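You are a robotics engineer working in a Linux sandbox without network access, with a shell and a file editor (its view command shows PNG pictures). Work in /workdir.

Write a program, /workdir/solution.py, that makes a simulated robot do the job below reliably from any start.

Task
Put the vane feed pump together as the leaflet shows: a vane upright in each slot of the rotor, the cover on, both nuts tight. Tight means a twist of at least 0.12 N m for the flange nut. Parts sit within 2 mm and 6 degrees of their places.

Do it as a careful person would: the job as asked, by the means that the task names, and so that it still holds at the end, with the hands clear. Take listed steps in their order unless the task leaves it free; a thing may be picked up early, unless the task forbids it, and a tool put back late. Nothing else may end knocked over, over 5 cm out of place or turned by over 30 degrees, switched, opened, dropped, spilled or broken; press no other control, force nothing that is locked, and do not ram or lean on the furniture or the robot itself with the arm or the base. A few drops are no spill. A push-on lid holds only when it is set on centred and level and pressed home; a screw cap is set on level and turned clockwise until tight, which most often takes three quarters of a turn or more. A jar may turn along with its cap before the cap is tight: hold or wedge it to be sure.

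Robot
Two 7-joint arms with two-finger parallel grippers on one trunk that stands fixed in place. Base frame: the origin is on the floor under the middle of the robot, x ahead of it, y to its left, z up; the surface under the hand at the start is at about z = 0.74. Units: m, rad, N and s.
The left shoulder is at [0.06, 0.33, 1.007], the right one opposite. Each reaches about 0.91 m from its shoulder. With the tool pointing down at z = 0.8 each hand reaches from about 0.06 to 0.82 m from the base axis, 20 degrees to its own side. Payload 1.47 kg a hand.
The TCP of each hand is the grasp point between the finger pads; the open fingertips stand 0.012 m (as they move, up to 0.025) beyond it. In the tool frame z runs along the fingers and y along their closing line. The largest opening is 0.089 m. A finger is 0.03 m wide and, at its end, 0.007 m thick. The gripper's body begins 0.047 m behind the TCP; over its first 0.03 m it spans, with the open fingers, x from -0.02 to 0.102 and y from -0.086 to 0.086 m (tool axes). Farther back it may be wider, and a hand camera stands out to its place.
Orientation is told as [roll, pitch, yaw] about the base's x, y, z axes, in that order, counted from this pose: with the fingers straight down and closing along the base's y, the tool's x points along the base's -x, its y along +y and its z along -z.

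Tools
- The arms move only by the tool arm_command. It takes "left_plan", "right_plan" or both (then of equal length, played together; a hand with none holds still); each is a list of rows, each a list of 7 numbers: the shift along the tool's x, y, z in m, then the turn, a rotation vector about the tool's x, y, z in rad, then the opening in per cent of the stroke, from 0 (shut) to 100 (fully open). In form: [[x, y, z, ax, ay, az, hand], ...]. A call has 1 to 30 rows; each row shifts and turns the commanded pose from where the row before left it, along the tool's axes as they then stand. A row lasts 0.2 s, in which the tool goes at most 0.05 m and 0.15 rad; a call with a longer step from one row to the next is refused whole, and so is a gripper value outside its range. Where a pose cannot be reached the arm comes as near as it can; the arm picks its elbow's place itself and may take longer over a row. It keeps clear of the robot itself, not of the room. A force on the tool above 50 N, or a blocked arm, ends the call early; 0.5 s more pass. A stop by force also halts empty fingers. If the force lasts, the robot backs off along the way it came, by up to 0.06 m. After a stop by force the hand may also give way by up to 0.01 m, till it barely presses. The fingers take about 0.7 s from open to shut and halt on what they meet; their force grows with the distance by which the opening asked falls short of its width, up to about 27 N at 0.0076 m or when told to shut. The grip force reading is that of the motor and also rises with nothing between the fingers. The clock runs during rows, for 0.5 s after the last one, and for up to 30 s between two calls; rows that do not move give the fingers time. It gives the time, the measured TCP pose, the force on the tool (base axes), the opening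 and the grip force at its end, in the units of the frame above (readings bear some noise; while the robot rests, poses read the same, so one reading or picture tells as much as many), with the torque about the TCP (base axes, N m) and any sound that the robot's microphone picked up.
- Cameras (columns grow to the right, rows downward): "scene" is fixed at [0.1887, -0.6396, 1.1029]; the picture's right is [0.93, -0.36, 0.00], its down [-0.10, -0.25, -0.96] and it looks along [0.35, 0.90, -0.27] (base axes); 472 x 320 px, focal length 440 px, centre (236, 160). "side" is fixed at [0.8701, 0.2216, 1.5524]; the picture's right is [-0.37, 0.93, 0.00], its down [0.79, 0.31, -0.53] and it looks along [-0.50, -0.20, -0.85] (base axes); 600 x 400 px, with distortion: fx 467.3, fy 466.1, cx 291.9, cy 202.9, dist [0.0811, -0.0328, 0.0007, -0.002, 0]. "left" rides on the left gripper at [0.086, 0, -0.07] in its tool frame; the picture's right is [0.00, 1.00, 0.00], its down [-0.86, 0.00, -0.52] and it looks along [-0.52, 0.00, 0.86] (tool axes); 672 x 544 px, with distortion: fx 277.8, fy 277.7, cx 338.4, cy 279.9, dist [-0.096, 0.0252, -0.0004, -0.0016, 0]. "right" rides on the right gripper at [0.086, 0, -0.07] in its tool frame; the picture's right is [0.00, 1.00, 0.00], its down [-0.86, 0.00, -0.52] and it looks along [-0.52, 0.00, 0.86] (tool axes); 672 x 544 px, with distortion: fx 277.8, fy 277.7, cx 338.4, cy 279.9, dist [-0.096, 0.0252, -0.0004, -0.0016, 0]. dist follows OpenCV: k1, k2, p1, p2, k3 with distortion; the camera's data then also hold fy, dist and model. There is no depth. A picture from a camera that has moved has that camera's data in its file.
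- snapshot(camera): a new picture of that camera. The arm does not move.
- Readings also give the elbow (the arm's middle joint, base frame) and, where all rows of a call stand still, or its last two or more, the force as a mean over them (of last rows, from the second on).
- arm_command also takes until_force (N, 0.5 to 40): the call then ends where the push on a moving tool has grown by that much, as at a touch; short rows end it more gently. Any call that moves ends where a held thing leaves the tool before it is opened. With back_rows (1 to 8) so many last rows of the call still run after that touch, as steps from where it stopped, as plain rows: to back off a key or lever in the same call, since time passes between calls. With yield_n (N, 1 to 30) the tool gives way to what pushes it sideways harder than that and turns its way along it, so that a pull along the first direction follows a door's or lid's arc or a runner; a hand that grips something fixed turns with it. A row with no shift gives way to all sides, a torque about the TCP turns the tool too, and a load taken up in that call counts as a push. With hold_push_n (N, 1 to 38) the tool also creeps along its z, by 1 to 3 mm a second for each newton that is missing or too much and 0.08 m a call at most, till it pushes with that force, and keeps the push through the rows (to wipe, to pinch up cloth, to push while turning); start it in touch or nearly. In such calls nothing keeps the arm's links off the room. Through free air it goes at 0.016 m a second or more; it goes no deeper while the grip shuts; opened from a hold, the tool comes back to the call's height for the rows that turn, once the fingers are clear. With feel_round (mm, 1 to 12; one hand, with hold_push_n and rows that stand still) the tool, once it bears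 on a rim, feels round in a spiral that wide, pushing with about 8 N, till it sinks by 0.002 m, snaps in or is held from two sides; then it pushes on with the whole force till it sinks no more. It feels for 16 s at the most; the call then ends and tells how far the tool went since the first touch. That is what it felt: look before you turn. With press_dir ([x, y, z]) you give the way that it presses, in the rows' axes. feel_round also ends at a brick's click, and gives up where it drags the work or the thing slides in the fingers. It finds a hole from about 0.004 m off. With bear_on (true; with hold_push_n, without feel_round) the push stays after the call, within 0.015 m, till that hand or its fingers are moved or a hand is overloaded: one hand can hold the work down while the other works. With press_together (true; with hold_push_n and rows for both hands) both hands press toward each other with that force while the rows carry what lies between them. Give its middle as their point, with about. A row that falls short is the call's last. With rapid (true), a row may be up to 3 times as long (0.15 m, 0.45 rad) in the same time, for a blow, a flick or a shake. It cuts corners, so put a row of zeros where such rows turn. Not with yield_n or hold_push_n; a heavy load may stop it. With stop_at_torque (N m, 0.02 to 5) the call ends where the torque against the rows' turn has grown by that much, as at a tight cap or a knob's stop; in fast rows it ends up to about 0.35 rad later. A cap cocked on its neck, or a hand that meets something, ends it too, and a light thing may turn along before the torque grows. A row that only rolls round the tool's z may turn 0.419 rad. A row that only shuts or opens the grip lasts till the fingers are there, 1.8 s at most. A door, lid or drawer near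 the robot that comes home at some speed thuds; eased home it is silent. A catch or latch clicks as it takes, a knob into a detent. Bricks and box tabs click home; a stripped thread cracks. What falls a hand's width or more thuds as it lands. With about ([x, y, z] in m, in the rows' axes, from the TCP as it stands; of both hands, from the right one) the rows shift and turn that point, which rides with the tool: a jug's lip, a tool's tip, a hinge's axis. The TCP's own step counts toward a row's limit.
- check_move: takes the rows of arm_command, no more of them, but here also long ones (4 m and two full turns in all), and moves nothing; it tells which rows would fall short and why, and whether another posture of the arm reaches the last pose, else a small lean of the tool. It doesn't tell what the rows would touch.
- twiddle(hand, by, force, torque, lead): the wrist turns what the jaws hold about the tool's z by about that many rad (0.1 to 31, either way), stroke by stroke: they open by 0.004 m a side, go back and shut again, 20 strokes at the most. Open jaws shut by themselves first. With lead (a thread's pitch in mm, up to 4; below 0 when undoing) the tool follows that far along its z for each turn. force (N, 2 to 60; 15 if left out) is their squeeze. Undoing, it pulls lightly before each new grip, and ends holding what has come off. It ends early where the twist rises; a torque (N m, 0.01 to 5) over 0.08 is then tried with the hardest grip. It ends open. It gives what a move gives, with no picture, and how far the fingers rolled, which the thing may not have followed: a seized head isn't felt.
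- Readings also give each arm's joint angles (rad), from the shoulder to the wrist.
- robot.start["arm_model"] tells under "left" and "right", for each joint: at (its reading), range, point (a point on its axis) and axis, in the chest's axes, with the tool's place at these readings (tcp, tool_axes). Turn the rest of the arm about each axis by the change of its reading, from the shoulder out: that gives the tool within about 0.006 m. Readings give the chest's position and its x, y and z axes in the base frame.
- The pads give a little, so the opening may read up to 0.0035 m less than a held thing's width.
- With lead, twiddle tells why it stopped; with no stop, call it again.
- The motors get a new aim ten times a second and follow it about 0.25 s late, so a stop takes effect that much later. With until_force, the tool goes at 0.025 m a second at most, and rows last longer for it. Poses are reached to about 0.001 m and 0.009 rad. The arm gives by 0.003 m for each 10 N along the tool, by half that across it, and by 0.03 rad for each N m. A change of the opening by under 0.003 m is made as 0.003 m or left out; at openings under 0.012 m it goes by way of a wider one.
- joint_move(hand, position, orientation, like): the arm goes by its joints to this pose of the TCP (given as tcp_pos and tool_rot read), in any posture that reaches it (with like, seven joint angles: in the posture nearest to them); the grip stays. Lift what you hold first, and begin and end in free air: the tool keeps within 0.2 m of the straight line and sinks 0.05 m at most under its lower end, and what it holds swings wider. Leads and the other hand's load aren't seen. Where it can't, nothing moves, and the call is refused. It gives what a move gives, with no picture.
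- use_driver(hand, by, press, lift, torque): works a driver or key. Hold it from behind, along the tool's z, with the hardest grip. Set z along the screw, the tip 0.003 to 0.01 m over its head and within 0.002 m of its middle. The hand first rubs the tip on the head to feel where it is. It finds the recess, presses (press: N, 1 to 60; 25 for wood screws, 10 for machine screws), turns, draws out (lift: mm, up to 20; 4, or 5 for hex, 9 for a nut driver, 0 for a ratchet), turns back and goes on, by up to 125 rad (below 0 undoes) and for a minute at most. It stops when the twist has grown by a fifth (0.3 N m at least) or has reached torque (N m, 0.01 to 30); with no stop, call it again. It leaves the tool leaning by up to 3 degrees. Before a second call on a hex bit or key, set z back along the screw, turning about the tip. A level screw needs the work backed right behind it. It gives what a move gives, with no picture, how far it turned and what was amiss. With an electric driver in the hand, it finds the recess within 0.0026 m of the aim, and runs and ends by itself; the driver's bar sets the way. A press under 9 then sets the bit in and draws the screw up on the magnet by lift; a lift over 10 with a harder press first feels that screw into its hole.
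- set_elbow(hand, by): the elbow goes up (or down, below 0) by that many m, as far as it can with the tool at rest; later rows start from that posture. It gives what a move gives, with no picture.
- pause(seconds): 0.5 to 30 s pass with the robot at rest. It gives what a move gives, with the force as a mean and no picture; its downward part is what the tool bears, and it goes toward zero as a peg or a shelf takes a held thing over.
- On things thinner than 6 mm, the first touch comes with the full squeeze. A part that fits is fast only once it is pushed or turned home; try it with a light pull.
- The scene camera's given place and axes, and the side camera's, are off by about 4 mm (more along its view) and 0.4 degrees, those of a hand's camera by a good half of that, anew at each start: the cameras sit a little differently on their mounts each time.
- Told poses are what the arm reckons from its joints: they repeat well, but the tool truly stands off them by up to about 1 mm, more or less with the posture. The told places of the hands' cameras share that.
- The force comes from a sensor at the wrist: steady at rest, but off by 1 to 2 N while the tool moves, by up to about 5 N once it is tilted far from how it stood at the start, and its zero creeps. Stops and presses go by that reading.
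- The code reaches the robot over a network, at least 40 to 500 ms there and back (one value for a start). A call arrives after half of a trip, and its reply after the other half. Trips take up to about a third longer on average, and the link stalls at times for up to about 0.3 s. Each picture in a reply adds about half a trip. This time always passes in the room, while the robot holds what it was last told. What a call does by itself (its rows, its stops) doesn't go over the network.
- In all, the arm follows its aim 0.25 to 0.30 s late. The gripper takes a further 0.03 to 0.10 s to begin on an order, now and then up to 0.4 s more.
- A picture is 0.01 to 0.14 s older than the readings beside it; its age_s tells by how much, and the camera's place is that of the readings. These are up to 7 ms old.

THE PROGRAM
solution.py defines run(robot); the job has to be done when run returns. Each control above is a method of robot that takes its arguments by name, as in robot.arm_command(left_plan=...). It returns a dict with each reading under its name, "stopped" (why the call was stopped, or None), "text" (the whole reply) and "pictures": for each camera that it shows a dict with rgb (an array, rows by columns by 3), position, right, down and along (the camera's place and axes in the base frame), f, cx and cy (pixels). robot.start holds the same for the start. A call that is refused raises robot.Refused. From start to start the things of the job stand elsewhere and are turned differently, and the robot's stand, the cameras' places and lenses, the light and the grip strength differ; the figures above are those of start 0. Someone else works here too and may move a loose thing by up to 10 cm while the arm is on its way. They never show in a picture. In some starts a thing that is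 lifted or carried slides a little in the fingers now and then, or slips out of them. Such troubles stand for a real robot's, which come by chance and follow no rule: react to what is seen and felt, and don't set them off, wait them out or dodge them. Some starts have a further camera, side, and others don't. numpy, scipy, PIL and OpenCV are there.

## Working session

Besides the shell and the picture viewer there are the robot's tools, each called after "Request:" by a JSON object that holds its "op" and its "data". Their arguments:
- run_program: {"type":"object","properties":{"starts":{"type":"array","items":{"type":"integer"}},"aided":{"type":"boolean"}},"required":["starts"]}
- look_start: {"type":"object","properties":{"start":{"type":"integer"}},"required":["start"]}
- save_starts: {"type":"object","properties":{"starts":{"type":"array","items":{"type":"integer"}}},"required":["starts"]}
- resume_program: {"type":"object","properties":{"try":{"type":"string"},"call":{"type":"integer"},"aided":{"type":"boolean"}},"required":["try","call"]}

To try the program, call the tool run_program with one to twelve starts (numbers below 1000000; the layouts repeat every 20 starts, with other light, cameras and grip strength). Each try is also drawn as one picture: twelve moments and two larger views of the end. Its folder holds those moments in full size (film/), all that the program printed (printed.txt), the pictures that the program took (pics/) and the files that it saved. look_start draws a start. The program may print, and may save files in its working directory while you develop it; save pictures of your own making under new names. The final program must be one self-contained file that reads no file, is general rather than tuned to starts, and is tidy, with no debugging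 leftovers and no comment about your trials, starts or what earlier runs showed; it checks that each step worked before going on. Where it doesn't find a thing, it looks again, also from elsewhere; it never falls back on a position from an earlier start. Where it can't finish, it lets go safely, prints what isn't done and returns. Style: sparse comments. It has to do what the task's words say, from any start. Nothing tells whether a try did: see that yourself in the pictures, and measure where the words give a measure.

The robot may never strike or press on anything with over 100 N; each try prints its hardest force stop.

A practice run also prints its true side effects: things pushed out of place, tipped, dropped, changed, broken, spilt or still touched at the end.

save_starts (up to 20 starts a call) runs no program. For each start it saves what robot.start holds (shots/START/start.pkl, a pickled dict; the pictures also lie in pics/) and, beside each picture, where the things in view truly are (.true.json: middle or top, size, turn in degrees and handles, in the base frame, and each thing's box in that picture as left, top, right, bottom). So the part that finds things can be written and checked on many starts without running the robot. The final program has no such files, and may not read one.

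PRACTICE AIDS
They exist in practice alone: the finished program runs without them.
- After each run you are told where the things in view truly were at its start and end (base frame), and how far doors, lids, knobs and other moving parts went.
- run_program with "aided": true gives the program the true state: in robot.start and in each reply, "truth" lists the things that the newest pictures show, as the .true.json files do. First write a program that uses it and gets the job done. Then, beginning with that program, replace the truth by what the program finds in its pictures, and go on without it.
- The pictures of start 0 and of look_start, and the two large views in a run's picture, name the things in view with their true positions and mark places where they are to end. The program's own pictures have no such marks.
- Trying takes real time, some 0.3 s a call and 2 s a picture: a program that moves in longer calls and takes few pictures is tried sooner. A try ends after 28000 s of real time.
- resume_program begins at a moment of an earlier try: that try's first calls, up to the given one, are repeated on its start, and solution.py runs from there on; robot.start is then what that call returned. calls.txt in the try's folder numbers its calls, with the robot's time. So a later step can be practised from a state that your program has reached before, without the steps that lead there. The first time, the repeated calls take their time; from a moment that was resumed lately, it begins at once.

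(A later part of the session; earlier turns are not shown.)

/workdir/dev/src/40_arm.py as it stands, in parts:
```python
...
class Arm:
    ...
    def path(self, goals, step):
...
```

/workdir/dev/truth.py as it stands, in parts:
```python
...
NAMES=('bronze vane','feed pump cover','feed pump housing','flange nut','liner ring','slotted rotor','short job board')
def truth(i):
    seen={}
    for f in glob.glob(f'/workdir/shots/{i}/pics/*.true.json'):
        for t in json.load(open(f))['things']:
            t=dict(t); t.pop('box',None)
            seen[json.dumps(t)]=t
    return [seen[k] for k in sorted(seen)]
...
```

```bash
cd /workdir/dev; ls -la . src; cat src/10_geometry.py src/20_models.py
```

```text
.:
total 5252
drwxr-xr-x 3 agent agent    4096 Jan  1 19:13 .
drwxr-xr-x 7 agent agent    4096 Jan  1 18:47 ..
-rw-r--r-- 1 agent agent     267 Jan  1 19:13 build.py
-rw-r--r-- 1 agent agent    1293 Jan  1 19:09 fing.py
-rw-r--r-- 1 agent agent     930 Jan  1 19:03 hpar.pkl
-rw-r--r-- 1 agent agent    3684 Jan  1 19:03 hpar2.pkl
-rw-r--r-- 1 agent agent    1402 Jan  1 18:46 lib0.py
-rw-r--r-- 1 agent agent 2104198 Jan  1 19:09 m0.png
-rw-r--r-- 1 agent agent 3178265 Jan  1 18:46 m1.png
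-rw-r--r-- 1 agent agent   25452 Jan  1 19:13 main.py
-rw-r--r-- 1 agent agent    7403 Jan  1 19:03 meas.py
-rw-r--r-- 1 agent agent     989 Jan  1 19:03 meas2.py
-rw-r--r-- 1 agent agent    2124 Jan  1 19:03 meas3.py
-rw-r--r-- 1 agent agent     655 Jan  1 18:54 mont.py
drwxr-xr-x 2 agent agent    4096 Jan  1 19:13 src
-rw-r--r-- 1 agent agent     596 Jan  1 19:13 t_housing.py
-rw-r--r-- 1 agent agent     855 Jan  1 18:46 truth.py
-rw-r--r-- 1 agent agent    1665 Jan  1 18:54 vis0.py

src:
total 40
drwxr-xr-x 2 agent agent  4096 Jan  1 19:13 .
drwxr-xr-x 3 agent agent  4096 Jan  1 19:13 ..
-rw-r--r-- 1 agent agent  1952 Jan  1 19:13 10_geometry.py
-rw-r--r-- 1 agent agent  6990 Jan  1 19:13 20_models.py
-rw-r--r-- 1 agent agent 10642 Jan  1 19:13 30_vision.py
-rw-r--r-- 1 agent agent  5868 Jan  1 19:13 40_arm.py
"""Assemble the vane feed pump: liner ring, rotor, four vanes, cover and two flange nuts."""
import itertools
import math

import cv2
import numpy as np
from scipy import ndimage
from scipy.spatial.transform import Rotation

MM = 1e-3
PI = math.pi
UP = np.array([0.0, 0.0, 1.0])
TOOL_DOWN = np.diag([-1.0, 1.0, -1.0])
TABLE_Z = 0.74
BOARD_Z = TABLE_Z + 12 * MM
HOUSING_Z = BOARD_Z + 58 * MM
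STROKE = 88.8 * MM


class Trouble(Exception):
    """A step cannot be finished."""


# ---------------------------------------------------------------- geometry

def turn(x=0.0, y=0.0, z=0.0):
    return Rotation.from_rotvec([x, y, z]).as_matrix()


def rotvec(rot):
    return Rotation.from_matrix(rot).as_rotvec()


def unit(v):
    return v / np.maximum(np.linalg.norm(v, axis=-1, keepdims=True), 1e-12)


def swing(a, b):
    """Rotation vector of the shortest turn from unit vector a to unit vector b."""
    axis = np.cross(a, b)
    return unit(axis) * math.atan2(np.linalg.norm(axis), a @ b)


def apart(a, b):
    return math.hypot(a[0] - b[0], a[1] - b[1])


class Pose:
    def __init__(self, pos=(0.0, 0.0, 0.0), rot=np.eye(3)):
        self.pos = np.array(pos, float)
        self.rot = np.array(rot, float)

    def __matmul__(self, other):
        if isinstance(other, Pose):
            return Pose(self.pos + self.rot @ other.pos, self.rot @ other.rot)
        return np.asarray(other) @ self.rot.T + self.pos

    def inv(self):
        return Pose(-self.rot.T @ self.pos, self.rot.T)

    def moved(self, x=0.0, y=0.0, z=0.0):
        return Pose(self.pos + (x, y, z), self.rot)

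    def along(self, x=0.0, y=0.0, z=0.0):
        return Pose(self @ (x, y, z), self.rot)

    def turned(self, x=0.0, y=0.0, z=0.0):
        return Pose(self.pos, self.rot @ turn(x, y, z))

    @property
    def tilt(self):
        return math.acos(np.clip(self.rot[2, 2], -1, 1))


def pointing_down(pos, yaw):
    return Pose(pos, turn(z=yaw) @ TOOL_DOWN)


# ---------------------------------------------------------------- models (outlines in mm)

def circle(r, x=0.0, y=0.0):
    a = np.linspace(0, 2 * PI, 64, endpoint=False)
    return np.c_[x + r * np.cos(a), y + r * np.sin(a)]


def rect(w, h, x=0.0, y=0.0):
    return np.array([[-w, -h], [w, -h], [w, h], [-w, h]]) / 2 + (x, y)


def hexagon(flats):
    a = np.arange(6) * PI / 3
    return flats / math.sqrt(3) * np.c_[np.cos(a), np.sin(a)]


class Shape:
    """A solid painted as layers (outline, bottom, top); a layer without height is a hole."""

    def __init__(self, layers, step, cell=0.2, lowest_edge=-99.0):
        self.cell = cell
        self.half = max(np.abs(outline).max() for outline, _, _ in layers) + 2
        self.label = np.zeros((int(2 * self.half / cell) + 1,) * 2, np.uint8)
        for i, (outline, _, _) in enumerate(layers, 1):
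            corners = np.round((outline[:, ::-1] + self.half) / cell * 16).astype(np.int32)
            cv2.fillPoly(self.label, [corners], i, shift=4)
        spans = [(np.inf, -np.inf)] + [(lo, hi) if hi > lo else (np.inf, -np.inf) for _, lo, hi in layers]
        self.bottoms, self.tops = np.array(spans).T
        self.bottom = ndimage.maximum_filter(self.bottoms[self.label], 4)
        self.top = ndimage.minimum_filter(self.tops[self.label], 4)
        edges = np.array([e for i, layer in enumerate(layers, 1) for e in self.edges(i, layer[0], step)])
        edges = edges[edges[:, 2] >= lowest_edge]
        self.points, self.tangents = edges[:, :3] * MM, edges[:, 3:]
        self.slabs = [np.array([(*p, z) for z in (lo, hi) for p in outline]) * MM
                      for outline, lo, hi in layers if hi > lo]
        self.corners = np.vstack(self.slabs)
        self.radius = np.linalg.norm(self.corners, axis=1).max()

    def index(self, xy):
        ij = np.clip(np.round((xy + self.half) / self.cell).astype(int), 0, len(self.label) - 1)
        return ij[..., 0], ij[..., 1]

    def edges(self, layer, outline, step):
        sides = np.roll(outline, -1, 0) - outline
        lengths = np.linalg.norm(sides, axis=1)
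        ends = np.cumsum(lengths)
        angular = len(outline) < 12
        for s in np.arange(step / 2, ends[-1], step):
            k = np.searchsorted(ends, s)
            run = s - ends[k] + lengths[k]
            if angular and min(run, lengths[k] - run) < 0.7:
                continue
            t = sides[k] / lengths[k]
            p = outline[k] + run * t
            pair = [self.label[self.index(p + d * self.cell * np.array([t[1], -t[0]]))] for d in (-2, 2)]
            if layer not in pair:
                continue
            heights = list(self.tops[pair]) if self.tops[pair[0]] != self.tops[pair[1]] else []
            if self.bottoms[pair[0]] != self.bottoms[pair[1]]:
                heights.append(self.bottoms[pair].min())
            yield from ((*p, z, *t, 0) for z in heights if np.isfinite(z))
        for p in outline if angular and np.isfinite(self.tops[layer]) else ():
            out = unit(p - outline.mean(0)) * 3 * self.cell
            if self.label[self.index(p - out)] == layer:
                foot = max(self.bottoms[layer], self.tops[self.label[self.index(p + out)]])
                yield from ((*p, z, 0, 0, 1) for z in np.arange(foot + 1, self.tops[layer] - 0.7, step))

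    def blocks(self, points, eye):
        """Which points are hidden from the eye by this solid; all in its own frame."""
        steps = np.r_[np.arange(0.8, 10, 0.7), np.arange(10, 40, 1.5), np.arange(40, 130, 3.0)]
        ray = points[:, None] / MM + unit(eye - points)[:, None] * steps[:, None]
        ij = self.index(ray[..., :2])
        return ((ray[..., 2] < self.top[ij] - 0.1) & (ray[..., 2] > self.bottom[ij] + 0.1)).any(1)


STUD_Y, STUD_TOP = 43.1 * MM, 28 * MM
SHAFT_X, SHAFT_TOP = 2.4 * MM, 6 * MM
BORE_DEPTH = 8 * MM
STACK = 18 * MM
SLOT_MIDDLE = 14.2 * MM
EAR, NUT_HEIGHT = 10 * MM, 12 * MM

WEB = np.array([(-11.5, -39), (11.5, -39), (16.5, -30), (16.5, 30), (11.5, 39), (-11.5, 39), (-16.5, 30), (-16.5, -30)])
SLOTS = [rect(13, 6.7, 14.6), rect(13, 6.7, -14.6), rect(6.7, 13, 0, 14.6), rect(6.7, 13, 0, -14.6)]

BOARD = Shape([(rect(220, 420), -12, 0)], step=6, cell=1.0, lowest_edge=-0.5)
PLATE = Shape([(rect(110, 140), -58, -44.5)], step=4, cell=0.5, lowest_edge=-45)
HOUSING = Shape([(WEB, -22, 0), (circle(12.5, 0, 43.1), -22, 0), (circle(12.5, 0, -43.1), -22, 0),
                 (circle(34), -22, 0), (circle(27.4), -22, -8.1), (rect(10, 10, 2.4), -22, 5.8),
                 (circle(3.3, 0, 43.1), -22, 28), (circle(3.3, 0, -43.1), -22, 28)], step=1.8, lowest_edge=-10)
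RING = Shape([(circle(27), -8.3, 8.3), (circle(22.9), 0, 0)], step=2)
ROTOR = Shape([(circle(19.1), -9, 9), (rect(10.5, 10.5), 0, 0)] + [(slot, 0, 0) for slot in SLOTS], step=1.2)
VANE = Shape([(rect(11, 6), -9, 9)], step=0.9)
COVER = Shape([(WEB, 0, 9.8), (circle(12.5, 0, 43.1), 0, 9.8), (circle(12.5, 0, -43.1), 0, 9.8),
               (circle(4.8, 0, 43.1), 0, 0), (circle(4.8, 0, -43.1), 0, 0), (circle(33.9), 0, 14.3),
               (hexagon(21), 0, 28.3), (circle(6.7), 0, 36.5), (circle(4.2), 0, 28.3)], step=1.8)
NUT = Shape([(circle(9), -6, -4), (hexagon(13.5), -6, 6), (circle(4.2), 0, 0)], step=0.9)


class Body:
    def __init__(self, shape, pose, support=0.0):
        self.shape, self.pose, self.support = shape, pose, support

    @property
    def pos(self):
        return self.pose.pos


def fingertip(width):
    """How far the fingertips stand beyond the TCP; the fingers swing on links."""
    return math.sqrt((55 * MM) ** 2 - (width / 2 - 8.9 * MM) ** 2) - 30 * MM


def hand_boxes(narrow, wide):
    """Boxes (x0, x1, y0, y1, z0, z1) round the hand while it opens from narrow to wide."""
    a, b = narrow / MM / 2, wide / MM / 2
    t = max(fingertip(narrow), fingertip(wide)) / MM
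    finger = [(-16, 16, a, b + 6.7, t - 40, t), (-8.5, 8.5, a + 6, b + 13, t - 45, t - 7),
              (-16, 16, min(a + 3, 14), b + 17, t - 75, t - 37), (-9, 9, a + 15, b + 32, t - 75, t - 46),
              (-9, 9, a + 30, b + 48, t - 90, t - 55)]
    mirrored = [(x0, x1, -y1, -y0, z0, z1) for x0, x1, y0, y1, z0, z1 in finger]
    body = [(-22, 30, -52, 52, -70, -40), (-37, 37, -52, 52, -150, -62), (-62, -30, -25, 25, -135, -72),
            (68, 104, -20, 20, -95, -47), (-48, 48, -48, 48, -290, -150)]
    return np.array([box for pair in zip(finger, mirrored) for box in pair] + body) * MM


def pad_edges():
    """Outline of the wide open pads as the hand camera sees it: points and tangents in the tool frame."""
    y, t = STROKE / MM / 2, fingertip(STROKE) / MM
    lines = [((16, y + 6.6, t - 34), (16, y + 6.6, t - 14)), ((-11, y, t - 0.6), (11, y, t - 0.6)),
             ((-15, y, t - 32), (-15, y, t - 6))]
    ends = np.array([np.array(line) * (1, side, 1) for line in lines for side in (1, -1)]) * MM
    points = np.vstack([np.linspace(a, b, 20) for a, b in ends])
    return points, np.repeat(unit(ends[:, 1] - ends[:, 0]), 20, axis=0)
```

```bash
cd /workdir/dev; cat src/30_vision.py src/40_arm.py; cat build.py truth.py mont.py t_housing.py
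```

```text
# ---------------------------------------------------------------- pictures

CAMERA = Pose((85.7 * MM, 0, -70 * MM), turn(y=-0.5425) @ turn(z=PI / 2))


def sample(image, uv, mode=cv2.INTER_LINEAR):
    flat = np.ascontiguousarray(uv, np.float32).reshape(-1, 2)
    padded = np.zeros((-(-len(flat) // 512) * 512, 2), np.float32)
    padded[:len(flat)] = flat
    values = cv2.remap(image, padded.reshape(-1, 512, 2), None, mode)
    return values.reshape(len(padded), -1)[:len(flat)].reshape(uv.shape[:-1] + image.shape[2:])


class View:
    """A hand camera's picture, placed by the TCP reading and the arm's calibrated camera mount."""

    def __init__(self, picture, arm):
        self.arm = arm
        axes = np.array([picture["right"], picture["down"], picture["along"]], float).T
        self.tool = Pose(arm.pose.pos, Rotation.from_matrix(axes).as_matrix() @ CAMERA.rot.T)
        self.focal = np.array([picture["f"], picture.get("fy", picture["f"])])
        self.centre = np.array([picture["cx"], picture["cy"]]) - 0.5
        self.dist = np.array(picture.get("dist", np.zeros(5)), float)
        self.image = np.asarray(picture["rgb"], np.float32)
        self.clear = self.past_fingers(arm.width)
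        self.tensor = None

    @property
    def camera(self):
        return self.tool @ self.arm.mount

    def project(self, points):
        camera = self.camera
        q = (points - camera.pos) @ camera.rot
        depth = np.maximum(q[..., 2], 1e-3)
        x, y = np.clip(q[..., 0] / depth, -2, 2), np.clip(q[..., 1] / depth, -2, 2)
        k1, k2, p1, p2, k3 = self.dist
        r = x * x + y * y
        gain = 1 + r * (k1 + r * (k2 + r * k3))
        bent = [x * gain + 2 * p1 * x * y + p2 * (r + 2 * x * x), y * gain + p1 * (r + 2 * y * y) + 2 * p2 * x * y]
        return np.stack(bent, -1) * self.focal + self.centre

    def past_fingers(self, width):
        clear = np.zeros(self.image.shape[:2], np.uint8)
        clear[4:-54, 4:-4] = 1
        for box in hand_boxes(width, width)[:10]:
            corners = np.array(list(itertools.product(*box.reshape(3, 2))))
            hull = cv2.convexHull(self.project(self.tool @ corners).astype(np.float32))
            cv2.fillConvexPoly(clear, np.round(hull).astype(np.int32), 0)
        return cv2.erode(clear, np.ones((5, 5), np.uint8))

    def sees(self, points, bodies=()):
        seen = sample(self.clear, self.project(points), cv2.INTER_NEAREST) > 0
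        eye = self.camera.pos
        rays = unit(points - eye)
        for body in bodies:
            near = seen & (np.linalg.norm(np.cross(rays, body.pos - eye), axis=-1) < body.shape.radius + MM)
            if near.any():
                local = body.pose.inv()
                seen[near] = ~body.shape.blocks(local @ points[near], local @ eye)
        return seen

    def outline(self, points, tangents):
        """Pixels and unit normals of edge points."""
        uv = self.project(points)
        run = unit(self.project(points + tangents * MM) - uv)
        return uv, np.c_[run[:, 1], -run[:, 0]]

    def contrast(self, uv, normals):
        """0 to 1: how clearly an edge runs across the normals at these pixels."""
        if self.tensor is None:
            soft = cv2.GaussianBlur(np.log(self.image + 25), (0, 0), 0.8)
            gx, gy = (cv2.Sobel(soft, cv2.CV_32F, *order) / 8 for order in ((1, 0), (0, 1)))
            self.tensor = np.dstack([(gx * gx).sum(2), (gx * gy).sum(2), (gy * gy).sum(2)])
        xx, xy, yy = np.moveaxis(sample(self.tensor, uv), -1, 0)
        nx, ny = normals[..., 0], normals[..., 1]
        across = nx * nx * xx + 2 * nx * ny * xy + ny * ny * yy
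        excess = np.maximum(across - 3 * (xx + yy - across), 0)
        return np.sqrt(excess / (xx + yy + 0.06 ** 2))

    def edge_offsets(self, uv, normals, reach):
        """Distance along each normal to the likeliest edge, in pixels, and its weight."""
        steps = np.arange(-reach - 1.5, reach + 1.6, 0.5)
        line = uv[:, None] + normals[:, None] * steps[:, None]
        beside = (normals[:, ::-1] * (1, -1))[:, None]
        profile = sum(sample(self.image, line + k * beside, cv2.INTER_CUBIC) for k in (-1, 0, 1)) / 3
        slope = ndimage.gaussian_filter1d(np.linalg.norm(profile[:, 2:] - profile[:, :-2], axis=2), 0.8, axis=1)
        before, here, after, steps = slope[:, :-2], slope[:, 1:-1], slope[:, 2:], steps[2:-2]
        merit = ((here >= after) & (here > before)) * np.sqrt(here) * np.exp(-(steps / reach) ** 2)
        best = np.arange(len(uv)), merit.argmax(1)
        fraction = (before - after)[best] / np.minimum((before - 2 * here + after)[best], -1e-6) / 2
        weight = (merit[best] > 0) * np.clip((here[best] - 2.5) / 8, 0, 1)
        return steps[best[1]] + np.clip(fraction, -1, 1) / 2, weight


def align(pose, edges, reaches, slack):
    """Move a pose until its edges lie on those in the pictures.

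    edges(pose) yields (view, points, tangents) in the pose's frame; slack is how far the pose is
    expected to be off along and about its own axes. Returns the pose and the share of edges that match.
    """
    start, stiffness, share = pose, (1.0 / np.asarray(slack, float)) ** 2, 0.0
    for reach in reaches:
        found = []
        for view, points, tangents in edges(pose):
            uv, normals = view.outline(pose @ points, tangents @ pose.rot.T)
            offsets, weights = view.edge_offsets(uv, normals, reach)
            pull = np.stack([((view.project(pose @ (points + e * 1e-4)) - uv) * normals).sum(1) / 1e-4
                             for e in np.eye(3)], 1)
            found.append(np.c_[pull, np.cross(points, pull), offsets, weights])
        if sum(map(len, found)) < 12:
            return pose, 0.0
        found = np.vstack(found)
        jacobian, offsets, weights = found[:, :6], found[:, 6], found[:, 7]
        drift = start.inv() @ pose
        drift, step = np.r_[drift.pos, rotvec(drift.rot)], np.zeros(6)
        for scale in (reach, reach / 2, reach / 3, reach / 4, reach / 4):
            w = weights / (1 + ((offsets - jacobian @ step) / scale) ** 2)
            step = np.linalg.solve(jacobian.T @ (jacobian * w[:, None]) + np.diag(stiffness),
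                                   jacobian.T @ (w * offsets) - stiffness * drift)
        pose = pose @ Pose(step[:3], turn(*step[3:]))
        share = np.mean(weights * (np.abs(offsets - jacobian @ step) < 0.8))
    return pose, share


def visible_edges(shapes, pose, views, others):
    own = [Body(shape, pose) for shape in shapes]
    for view, shape in itertools.product(views, shapes):
        seen = view.sees(pose @ shape.points, own + list(others))
        if seen.any():
            yield view, shape.points[seen], shape.tangents[seen]


def refine(shape, pose, views, others=(), slack=(5 * MM,) * 3 + (0.2,) * 3, reaches=(4, 3, 2, 1.5)):
    shapes = [HOUSING, PLATE] if shape is HOUSING else [shape]
    pose, share = align(pose, lambda p: visible_edges(shapes, p, views, others), reaches, slack)
    return Body(shape, pose, share)


def search(shape, poses, shifts, views, others=()):
    """Try every pose at every shift; returns (score, pose) for each pose, the best first."""
    results = []
    for pose in poses:
        total, count = np.zeros(len(shifts)), 0
        for view, points, tangents in visible_edges([shape], pose, views, others):
            thin = max(1, len(points) // 70)
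            uv, normals = view.outline(pose @ points[::thin], tangents[::thin] @ pose.rot.T)
            slide = view.project(pose.pos + shifts) - view.project(pose.pos)
            total += view.contrast(uv + slide[:, None], normals).sum(1)
            count += len(uv)
        results.append((total.max() / (count + 10), pose.moved(*shifts[total.argmax()])))
    return sorted(results, key=lambda result: -result[0])


def lattice(radius, step, heights=(0.0,)):
    a = np.arange(-radius, radius + step / 2, step)
    return np.array([(x, y, z) for x in a for y in a for z in heights if math.hypot(x, y) <= radius * 1.05])


class Grid:
    """The work area seen from above."""

    def __init__(self, cell):
        self.cell, self.origin = cell, np.array([0.15, -0.55])
        self.size = (round(0.75 / cell), round(1.1 / cell))

    def points(self, z):
        ij = np.moveaxis(np.indices(self.size), 0, -1)
        return np.dstack([self.origin + ij * self.cell, np.full(self.size, z)])

    def index(self, points):
        ij = np.round((points[..., :2] - self.origin) / self.cell).astype(int)
        return np.clip(ij[..., 0], 0, self.size[0] - 1), np.clip(ij[..., 1], 0, self.size[1] - 1)

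    def paint(self, image, points, value):
        hull = cv2.convexHull(((points[:, :2] - self.origin) / self.cell)[:, ::-1].astype(np.float32))
        cv2.fillConvexPoly(image, np.round(hull * 16).astype(np.int32), value, shift=4)
        return image

    def peaks(self, score, spacing, floor, most):
        crest = (score == ndimage.maximum_filter(score, int(2 * spacing / self.cell) | 1)) & (score > floor)
        cells = np.argwhere(crest)[np.argsort(-score[crest])[:most]]
        return [self.origin + ij * self.cell for ij in cells]


GRID = Grid(2 * MM)


def circle_scores(view, z, radii):
    """How well level circles of these radii at height z fit round each grid cell."""
    points = GRID.points(z)
    uv = view.project(points)
    seen = sample(view.clear, uv, cv2.INTER_NEAREST)
    score = np.zeros(GRID.size, np.float32)
    angles = np.arange(12) * PI / 12
    for a in angles:
        radial = np.array([math.cos(a), math.sin(a)])
        run = unit(view.project(points + (-radial[1] * MM, radial[0] * MM, 0)) - uv)
        contrast = view.contrast(uv, run[..., ::-1] * (1, -1)) * seen
        for r in np.r_[radii, -np.array(radii)]:
            score += ndimage.shift(contrast, radial * r / GRID.cell, order=1)
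    return score / (2 * len(angles) * len(radii))


LEVEL = (5 * MM,) * 3 + (1e-3, 1e-3, 0.2)


def refine_housing(pose, views, others=(), reaches=(4, 3, 2, 1.5)):
    return refine(HOUSING, pose, views, others, LEVEL, reaches)


def find_housing(views):
    best = Body(HOUSING, Pose())
    for view in views:
        for xy in GRID.peaks(circle_scores(view, HOUSING_Z, (34 * MM, 27.4 * MM)), 20 * MM, 0.2, 3):
            poses = [Pose((*xy, HOUSING_Z), turn(z=a)) for a in np.arange(0, PI, PI / 24)]
            pose = search(HOUSING, poses, lattice(4 * MM, 2 * MM), [view])[0][1]
            for flip in (0, PI):
                body = refine(HOUSING, pose.turned(z=flip), [view], slack=(5 * MM, 5 * MM, MM, 1e-3, 1e-3, 0.2))
                best = max(best, body, key=lambda b: b.support)
    return best


# ---------------------------------------------------------------- arms

TRAVEL_Z = HOUSING_Z + 95 * MM


class Arm:
    def __init__(self, robot, hand):
        self.robot, self.hand = robot, hand
        self.side = 1 if hand == "left" else -1
        start = robot.start
        chest = Pose(start["chest position"], np.array(start["chest axes"]).T)
        self.shoulder = chest @ start["arm_model"][hand]["point"][0]
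        self.mount = CAMERA
        self.opening = 100.0
        self.read(start)
        self.aim = self.pose

    def read(self, reply):
        rot = Rotation.from_euler("xyz", reply[self.hand + "_tool_rot"]).as_matrix() @ TOOL_DOWN
        self.pose = Pose(reply[self.hand + "_tcp_pos"], rot)
        self.width = reply[self.hand + "_width"]
        self.force = np.array(reply[self.hand + "_wrist_force"])
        self.joints = np.array(reply[self.hand + "_joint angles"])
        self.halted = bool(reply["stopped"]) or "stopped in row" in reply["text"]
        self.text = reply["text"]

    def bearing(self, pos):
        return math.atan2(pos[1] - self.shoulder[1], pos[0] - self.shoulder[0])

    def roll(self, pose, near=PI):
        """The last joint's angle for a pose, roughly: 0 and 2 pi lie at its two stops."""
        level = turn(*-swing(-UP, pose.rot[:, 2])) @ pose.rot @ TOOL_DOWN
        roll = self.side * (math.atan2(level[1, 0], level[0, 0]) - self.bearing(pose.pos))
        return near + (roll - near + PI) % (2 * PI) - PI

    def upright(self, pos, roll):
        return pointing_down(pos, self.bearing(pos) + self.side * roll)

    def stretch(self, pose):
        """Distance from the shoulder to the wrist."""
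        axis = pose.rot[:, 2]
        span = pose.pos - 0.247 * axis - self.shoulder
        return np.linalg.norm(span - 0.076 * unit(span - (span @ axis) * axis))

    def reaches(self, pose):
        margin = 0.25 + 1.5 * min(PI - pose.tilt, 0.6)
        return (self.stretch(pose) < 0.638 and apart(pose.pos, self.shoulder) > 0.24
                and margin < self.roll(pose) < 2 * PI - margin)

    def line(self, start, goal, step, near):
        """Poses from start to goal, turning the way that keeps the last joint off its stops."""
        rolls = np.array([self.roll(start, near), self.roll(goal)])
        yaws = np.array([self.bearing(start.pos), self.bearing(goal.pos)]) + self.side * rolls
        if abs(rotvec(start.rot.T @ goal.rot)).max() < 0.1 and abs(rolls[0] - near) < 1.5 > abs(abs(rolls[1] - PI) - PI) * 10:
            yaws[1] = yaws[0] + (yaws[1] - yaws[0] + PI) % (2 * PI) - PI
        leans = swing(-UP, start.rot[:, 2]), swing(-UP, goal.rot[:, 2])
        angle = abs(yaws[1] - yaws[0]) + np.linalg.norm(leans[1] - leans[0])
        n = max(1, math.ceil(max(np.linalg.norm(goal.pos - start.pos) / step, angle / 0.145)))
        return [Pose(start.pos + f * (goal.pos - start.pos),
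                     turn(*(leans[0] + f * (leans[1] - leans[0]))) @ turn(z=yaws[0] + f * (yaws[1] - yaws[0])) @ TOOL_DOWN)
                for f in np.arange(1, n + 1) / n]

    def path(self, goals, step):
        poses, near = [self.aim], self.joints[6] + PI
        for goal in goals:
            if len(poses) > 1:
                poses.append(poses[-1])
            poses += self.line(poses[-1], goal, step, near)
            near = PI
        return poses

    def rows(self, poses):
        steps = [a.inv() @ b for a, b in zip(poses, poses[1:])]
        return [[*map(float, s.pos), *map(float, rotvec(s.rot)), self.opening] for s in steps]

    def command(self, rows, **options):
        self.read(self.robot.arm_command(**{self.hand + "_plan": rows}, **options))

    def move(self, *goals, step=0.04, rest=0, **options):
        """Go through the goals; False if the move was stopped on the way."""
        poses = self.path(goals, step)
        poses += [poses[-1]] * rest
        for i in range(0, len(poses) - 1, 30):
            chunk = poses[i:i + 31]
            self.command(self.rows(chunk), **options)
            self.track(chunk[-1])
            if self.halted:
                return False
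        return True

    def track(self, aim):
        """Keep the notion of the commanded pose in step with the readings."""
        off = aim.inv() @ self.pose
        self.aim = Pose(self.pose.pos if self.halted or np.linalg.norm(off.pos) > 2.5 * MM else aim.pos,
                        self.pose.rot if np.linalg.norm(rotvec(off.rot)) > 0.02 else aim.rot)

    def travel(self, goal, rest=2):
        height = max(TRAVEL_Z, min(self.aim.pos[2], goal.pos[2]))
        goals = [Pose((*p.pos[:2], height), p.rot) for p in (self.aim, goal) if p.pos[2] < height - 35 * MM]
        return self.move(*goals, goal, rest=rest)

    def grip(self, width):
        self.opening = float(np.clip(100 * width / STROKE, 0, 100))
        self.command([[0.0] * 6 + [self.opening]] * 3)

    def look(self):
        return View(self.robot.snapshot(camera=self.hand)["pictures"][self.hand], self)

    def park(self):
        self.travel(self.upright(self.shoulder + (0.27, 0.03 * self.side, 0.03), 0.8), rest=0)

    def calibrate(self, views):
        """Find the camera's true mount from where the open pads show in its pictures."""
        points, tangents = pad_edges()
        points, tangents = CAMERA.inv() @ points, tangents @ CAMERA.rot
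        fixes = []
        for view in views:
            nominal = view.tool @ CAMERA
            pose, share = align(nominal, lambda _: [(view, points, tangents)], (9, 6, 4, 2, 1.5),
                                (3 * MM, 3 * MM, 5 * MM, 4e-3, 4e-3, 4e-3))
            fix = pose.inv() @ nominal
            if share > 0.7:
                fixes.append(np.r_[fix.pos, rotvec(fix.rot)])
        if fixes:
            fix = np.median(fixes, axis=0)
            self.mount = CAMERA @ Pose(fix[:3], turn(*fix[3:]))
        return bool(fixes)


import glob,sys
src=''.join(open(f).read() for f in sorted(glob.glob('/workdir/dev/src/*.py')))
open('/workdir/dev/main.py','w').write(src)
extra=''.join('\n\n'+open(f).read() for f in sys.argv[1:])
open('/workdir/solution.py','w').write(src.rstrip('\n')+'\n'+extra)
import pickle,json,glob
NAMES=('bronze vane','feed pump cover','feed pump housing','flange nut','liner ring','slotted rotor','short job board')
def truth(i):
    seen={}
    for f in glob.glob(f'/workdir/shots/{i}/pics/*.true.json'):
        for t in json.load(open(f))['things']:
            t=dict(t); t.pop('box',None)
            seen[json.dumps(t)]=t
    return [seen[k] for k in sorted(seen)]
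if __name__=='__main__':
  for i in range(20):
    T=truth(i)
    h=[t for t in T if t['name']=='feed pump housing']
    print('==',i,h[0]['centre'] if h else None, h[0]['yaw'] if h else None, [t['name'] for t in T if t['name'] not in NAMES and 'carton' not in t['name']])
    for t in T:
        if t['name'] in NAMES[:6] and t['name']!='feed pump housing' and (t['tilt']>0 or i>=11): print('   ',t['name'],t['centre'],t['yaw'],t['tilt'],t['foot_top_z'])
import cv2,numpy as np,sys
def mont(ims,cols,out='/workdir/dev/m0.png',scale=1):
    ims=[cv2.imread(i) if isinstance(i,str) else i for i in ims]
    h=max(i.shape[0] for i in ims); w=max(i.shape[1] for i in ims)
    ims=[cv2.copyMakeBorder(i,0,h-i.shape[0],0,w-i.shape[1],0) for i in ims]
    while len(ims)%cols: ims.append(np.zeros_like(ims[0]))
    m=np.vstack([np.hstack(ims[i:i+cols]) for i in range(0,len(ims),cols)])
    if scale!=1: m=cv2.resize(m,None,fx=scale,fy=scale,interpolation=cv2.INTER_AREA if scale<1 else cv2.INTER_CUBIC)
    cv2.imwrite(out,m)
if __name__=='__main__':
    mont(sys.argv[3:],int(sys.argv[1]),scale=float(sys.argv[2]))
from main import *
import pickle,time
from truth import truth
np.set_printoptions(precision=1,suppress=True,linewidth=200)
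class Rb: pass
for i in range(20):
    rb=Rb(); rb.start=pickle.load(open(f'../shots/{i}/start.pkl','rb'))
    arms=[Arm(rb,h) for h in ('left','right')]; V=[View(rb.start['pictures'][a.hand],a) for a in arms]
    t=time.time(); out=[]
    for v in V:
        b=find_housing([v]); out+=[b.pos*1000,round(math.degrees(rotvec(b.pose.rot)[2]),1),round(b.support,2)]
    print(i,*out,[t_['centre'] for t_ in truth(i) if t_['name']=='feed pump housing'],round(time.time()-t,1))
```

View /workdir/start0/pics/000_right.png

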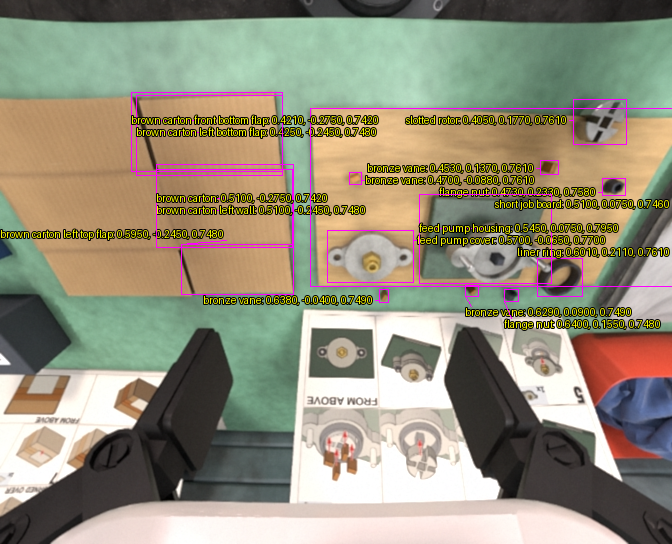

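View /workdir/start0/pics/000_side.png

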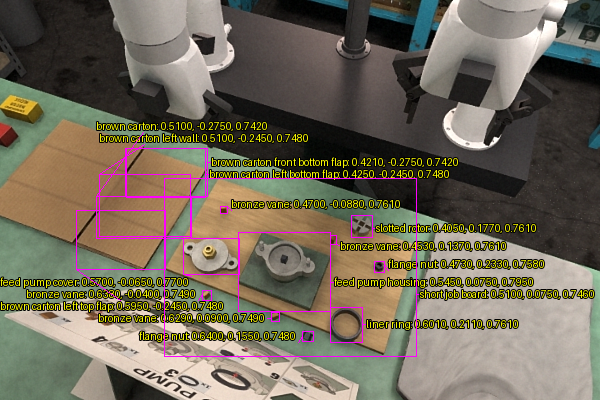

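```bash
cd /workdir/dev; python3 -c "
from truth import *
for i in range(20):
    T=truth(i)
    h=[t for t in T if t['name']=='feed pump housing'][0]
    b=[t for t in T if t['name']=='short job board']
    print('==',i,'H',h['centre'])
    print('   ','; '.join('%s %s y%d t%d'%(t['name'].split()[-1],[round(c*1000) for c in t['centre']],t['yaw'],t['tilt']) for t in T if t['name'] in NAMES[:6] and t['name']!='feed pump housing'))
"; python3 -c "
import sys; sys.path.insert(0,'/workdir/dev')
from truth import *
for t in truth(0): print(t)
" | cut -c1-400
```

```text
== 0 H [0.545, 0.075, 0.795]
    vane [453, 137, 761] y174 t0; vane [470, -88, 761] y-66 t0; vane [629, 90, 749] y136 t0; vane [638, -40, 749] y155 t0; cover [570, -65, 770] y-90 t0; nut [473, 233, 758] y35 t0; nut [640, 155, 748] y91 t99; ring [601, 211, 761] y-92 t0; rotor [405, 177, 761] y170 t0
== 1 H [0.495, -0.025, 0.795]
    vane [393, -6, 761] y29 t0; vane [448, -159, 761] y-136 t0; vane [470, 127, 761] y161 t0; vane [544, -124, 761] y-77 t0; cover [531, -210, 770] y22 t0; nut [460, 77, 758] y162 t0; nut [589, 23, 748] y-95 t95; ring [531, 116, 761] y-77 t0; rotor [360, -137, 761] y63 t0
== 2 H [0.495, -0.025, 0.795]
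    vane [333, 37, 749] y-95 t0; vane [342, -25, 749] y-169 t0; vane [372, 111, 761] y125 t0; vane [394, -234, 761] y-134 t0; cover [528, -210, 770] y-177 t0; nut [356, 160, 758] y-3 t0; nut [477, 130, 758] y52 t0; ring [562, 132, 761] y123 t0; rotor [385, 63, 761] y-138 t0
== 3 H [0.495, -0.075, 0.795]
    vane [338, -262, 749] y-43 t0; vane [383, 111, 761] y-6 t0; vane [396, 19, 761] y-73 t0; vane [527, 69, 761] y157 t0; cover [565, -234, 770] y-5 t0; nut [333, 77, 746] y167 t0; nut [462, 43, 758] y35 t0; ring [340, 14, 758] y92 t21; rotor [391, -53, 761] y-32 t0
== 4 H [0.445, 0.025, 0.795]
    vane [346, -128, 761] y111 t0; vane [418, -144, 761] y-72 t0; vane [441, 127, 761] y104 t0; vane [538, -146, 749] y0 t0; cover [470, -115, 770] y-90 t0; nut [344, -52, 758] y101 t0; nut [539, -8, 746] y72 t0; ring [314, 82, 761] y-130 t0; rotor [488, 141, 761] y-105 t0
{'name': 'bronze vane', 'centre': [0.453, 0.137, 0.761], 'size': [0.011, 0.006, 0.018], 'yaw': 174.0, 'tilt': 0, 'foot_top_z': [0.752, 0.77]}
{'name': 'bronze vane', 'centre': [0.47, -0.088, 0.761], 'size': [0.011, 0.006, 0.018], 'yaw': -66.0, 'tilt': 0, 'foot_top_z': [0.752, 0.77]}
{'name': 'bronze vane', 'centre': [0.629, 0.09, 0.749], 'size': [0.011, 0.006, 0.018], 'yaw': 136.0, 'tilt': 0, 'foot_top_z': [0.74, 0.758]}
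{'name': 'bronze vane', 'centre': [0.638, -0.04, 0.749], 'size': [0.011, 0.006, 0.018], 'yaw': 155.0, 'tilt': 0, 'foot_top_z': [0.74, 0.758]}
{'name': 'brown carton front bottom flap', 'centre': [0.421, -0.275, 0.742], 'handles': [[0.391, -0.241, 0.742]], 'moves': 'turns', 'axis': [0.0, 1.0, 0.0], 'pivot': [0.459, -0.275, 0.742], 'now': 0.0, 'shut_open': [90.0, 0.0]}
{'name': 'brown carton left bottom flap', 'centre': [0.425, -0.245, 0.748], 'handles': [[0.395, -0.269, 0.749]], 'moves': 'turns', 'axis': [0.0, -1.0, 0.03], 'pivot': [0.463, -0.245, 0.748], 'now': 0.0, 'shut_open': [90.0, 0.0]}
{'name': 'brown carton left top flap', 'centre': [0.595, -0.245, 0.748], 'handles': [[0.625, -0.245, 0.748]], 'moves': 'turns', 'axis': [0.0, 1.0, -0.03], 'pivot': [0.557, -0.245, 0.748], 'now': 0.0, 'shut_open': [90.0, 0.0]}
{'name': 'brown carton left wall', 'centre': [0.51, -0.245, 0.748], 'moves': 'turns', 'axis': [-1.0, 0.0, 0.0], 'pivot': [0.51, -0.32, 0.749], 'now': 2.0, 'shut_open': [90.0, 0.0]}
{'name': 'brown carton', 'centre': [0.51, -0.275, 0.742], 'size': [0.21, 0.101, 0.004], 'yaw': -90.0, 'tilt': 0, 'foot_top_z': [0.74, 0.743]}
{'name': 'feed pump cover', 'centre': [0.57, -0.065, 0.77], 'size': [0.111, 0.068, 0.037], 'yaw': -90.0, 'tilt': 0, 'foot_top_z': [0.752, 0.789]}
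{'name': 'feed pump housing', 'centre': [0.545, 0.075, 0.795], 'size': [0.14, 0.11, 0.086], 'yaw': -90.0, 'tilt': 0, 'foot_top_z': [0.752, 0.838]}
{'name': 'flange nut', 'centre': [0.473, 0.233, 0.758], 'size': [0.018, 0.018, 0.012], 'yaw': 35.0, 'tilt': 0, 'foot_top_z': [0.752, 0.764]}
{'name': 'flange nut', 'centre': [0.64, 0.155, 0.748], 'size': [0.018, 0.018, 0.012], 'yaw': 91.0, 'tilt': 99, 'foot_top_z': [0.735, 0.761]}
{'name': 'liner ring', 'centre': [0.601, 0.211, 0.761], 'size': [0.054, 0.054, 0.018], 'yaw': -92.0, 'tilt': 0, 'foot_top_z': [0.752, 0.77]}
{'name': 'short job board', 'centre': [0.51, 0.075, 0.746], 'size': [0.42, 0.22, 0.012], 'yaw': -90.0, 'tilt': 0, 'foot_top_z': [0.74, 0.752]}
{'name': 'slotted rotor', 'centre': [0.405, 0.177, 0.761], 'size': [0.039, 0.039, 0.018], 'yaw': 170.0, 'tilt': 0, 'foot_top_z': [0.752, 0.77]}Traceback (most recent call last):
  File "<string>", line 5, in <module>
    h=[t for t in T if t['name']=='feed pump housing'][0]
      ~~~~~~~~~~~~~~~~~~~~~~~~~~~~~~~~~~~~~~~~~~~~~~~~^^^
IndexError: list index out of range
```

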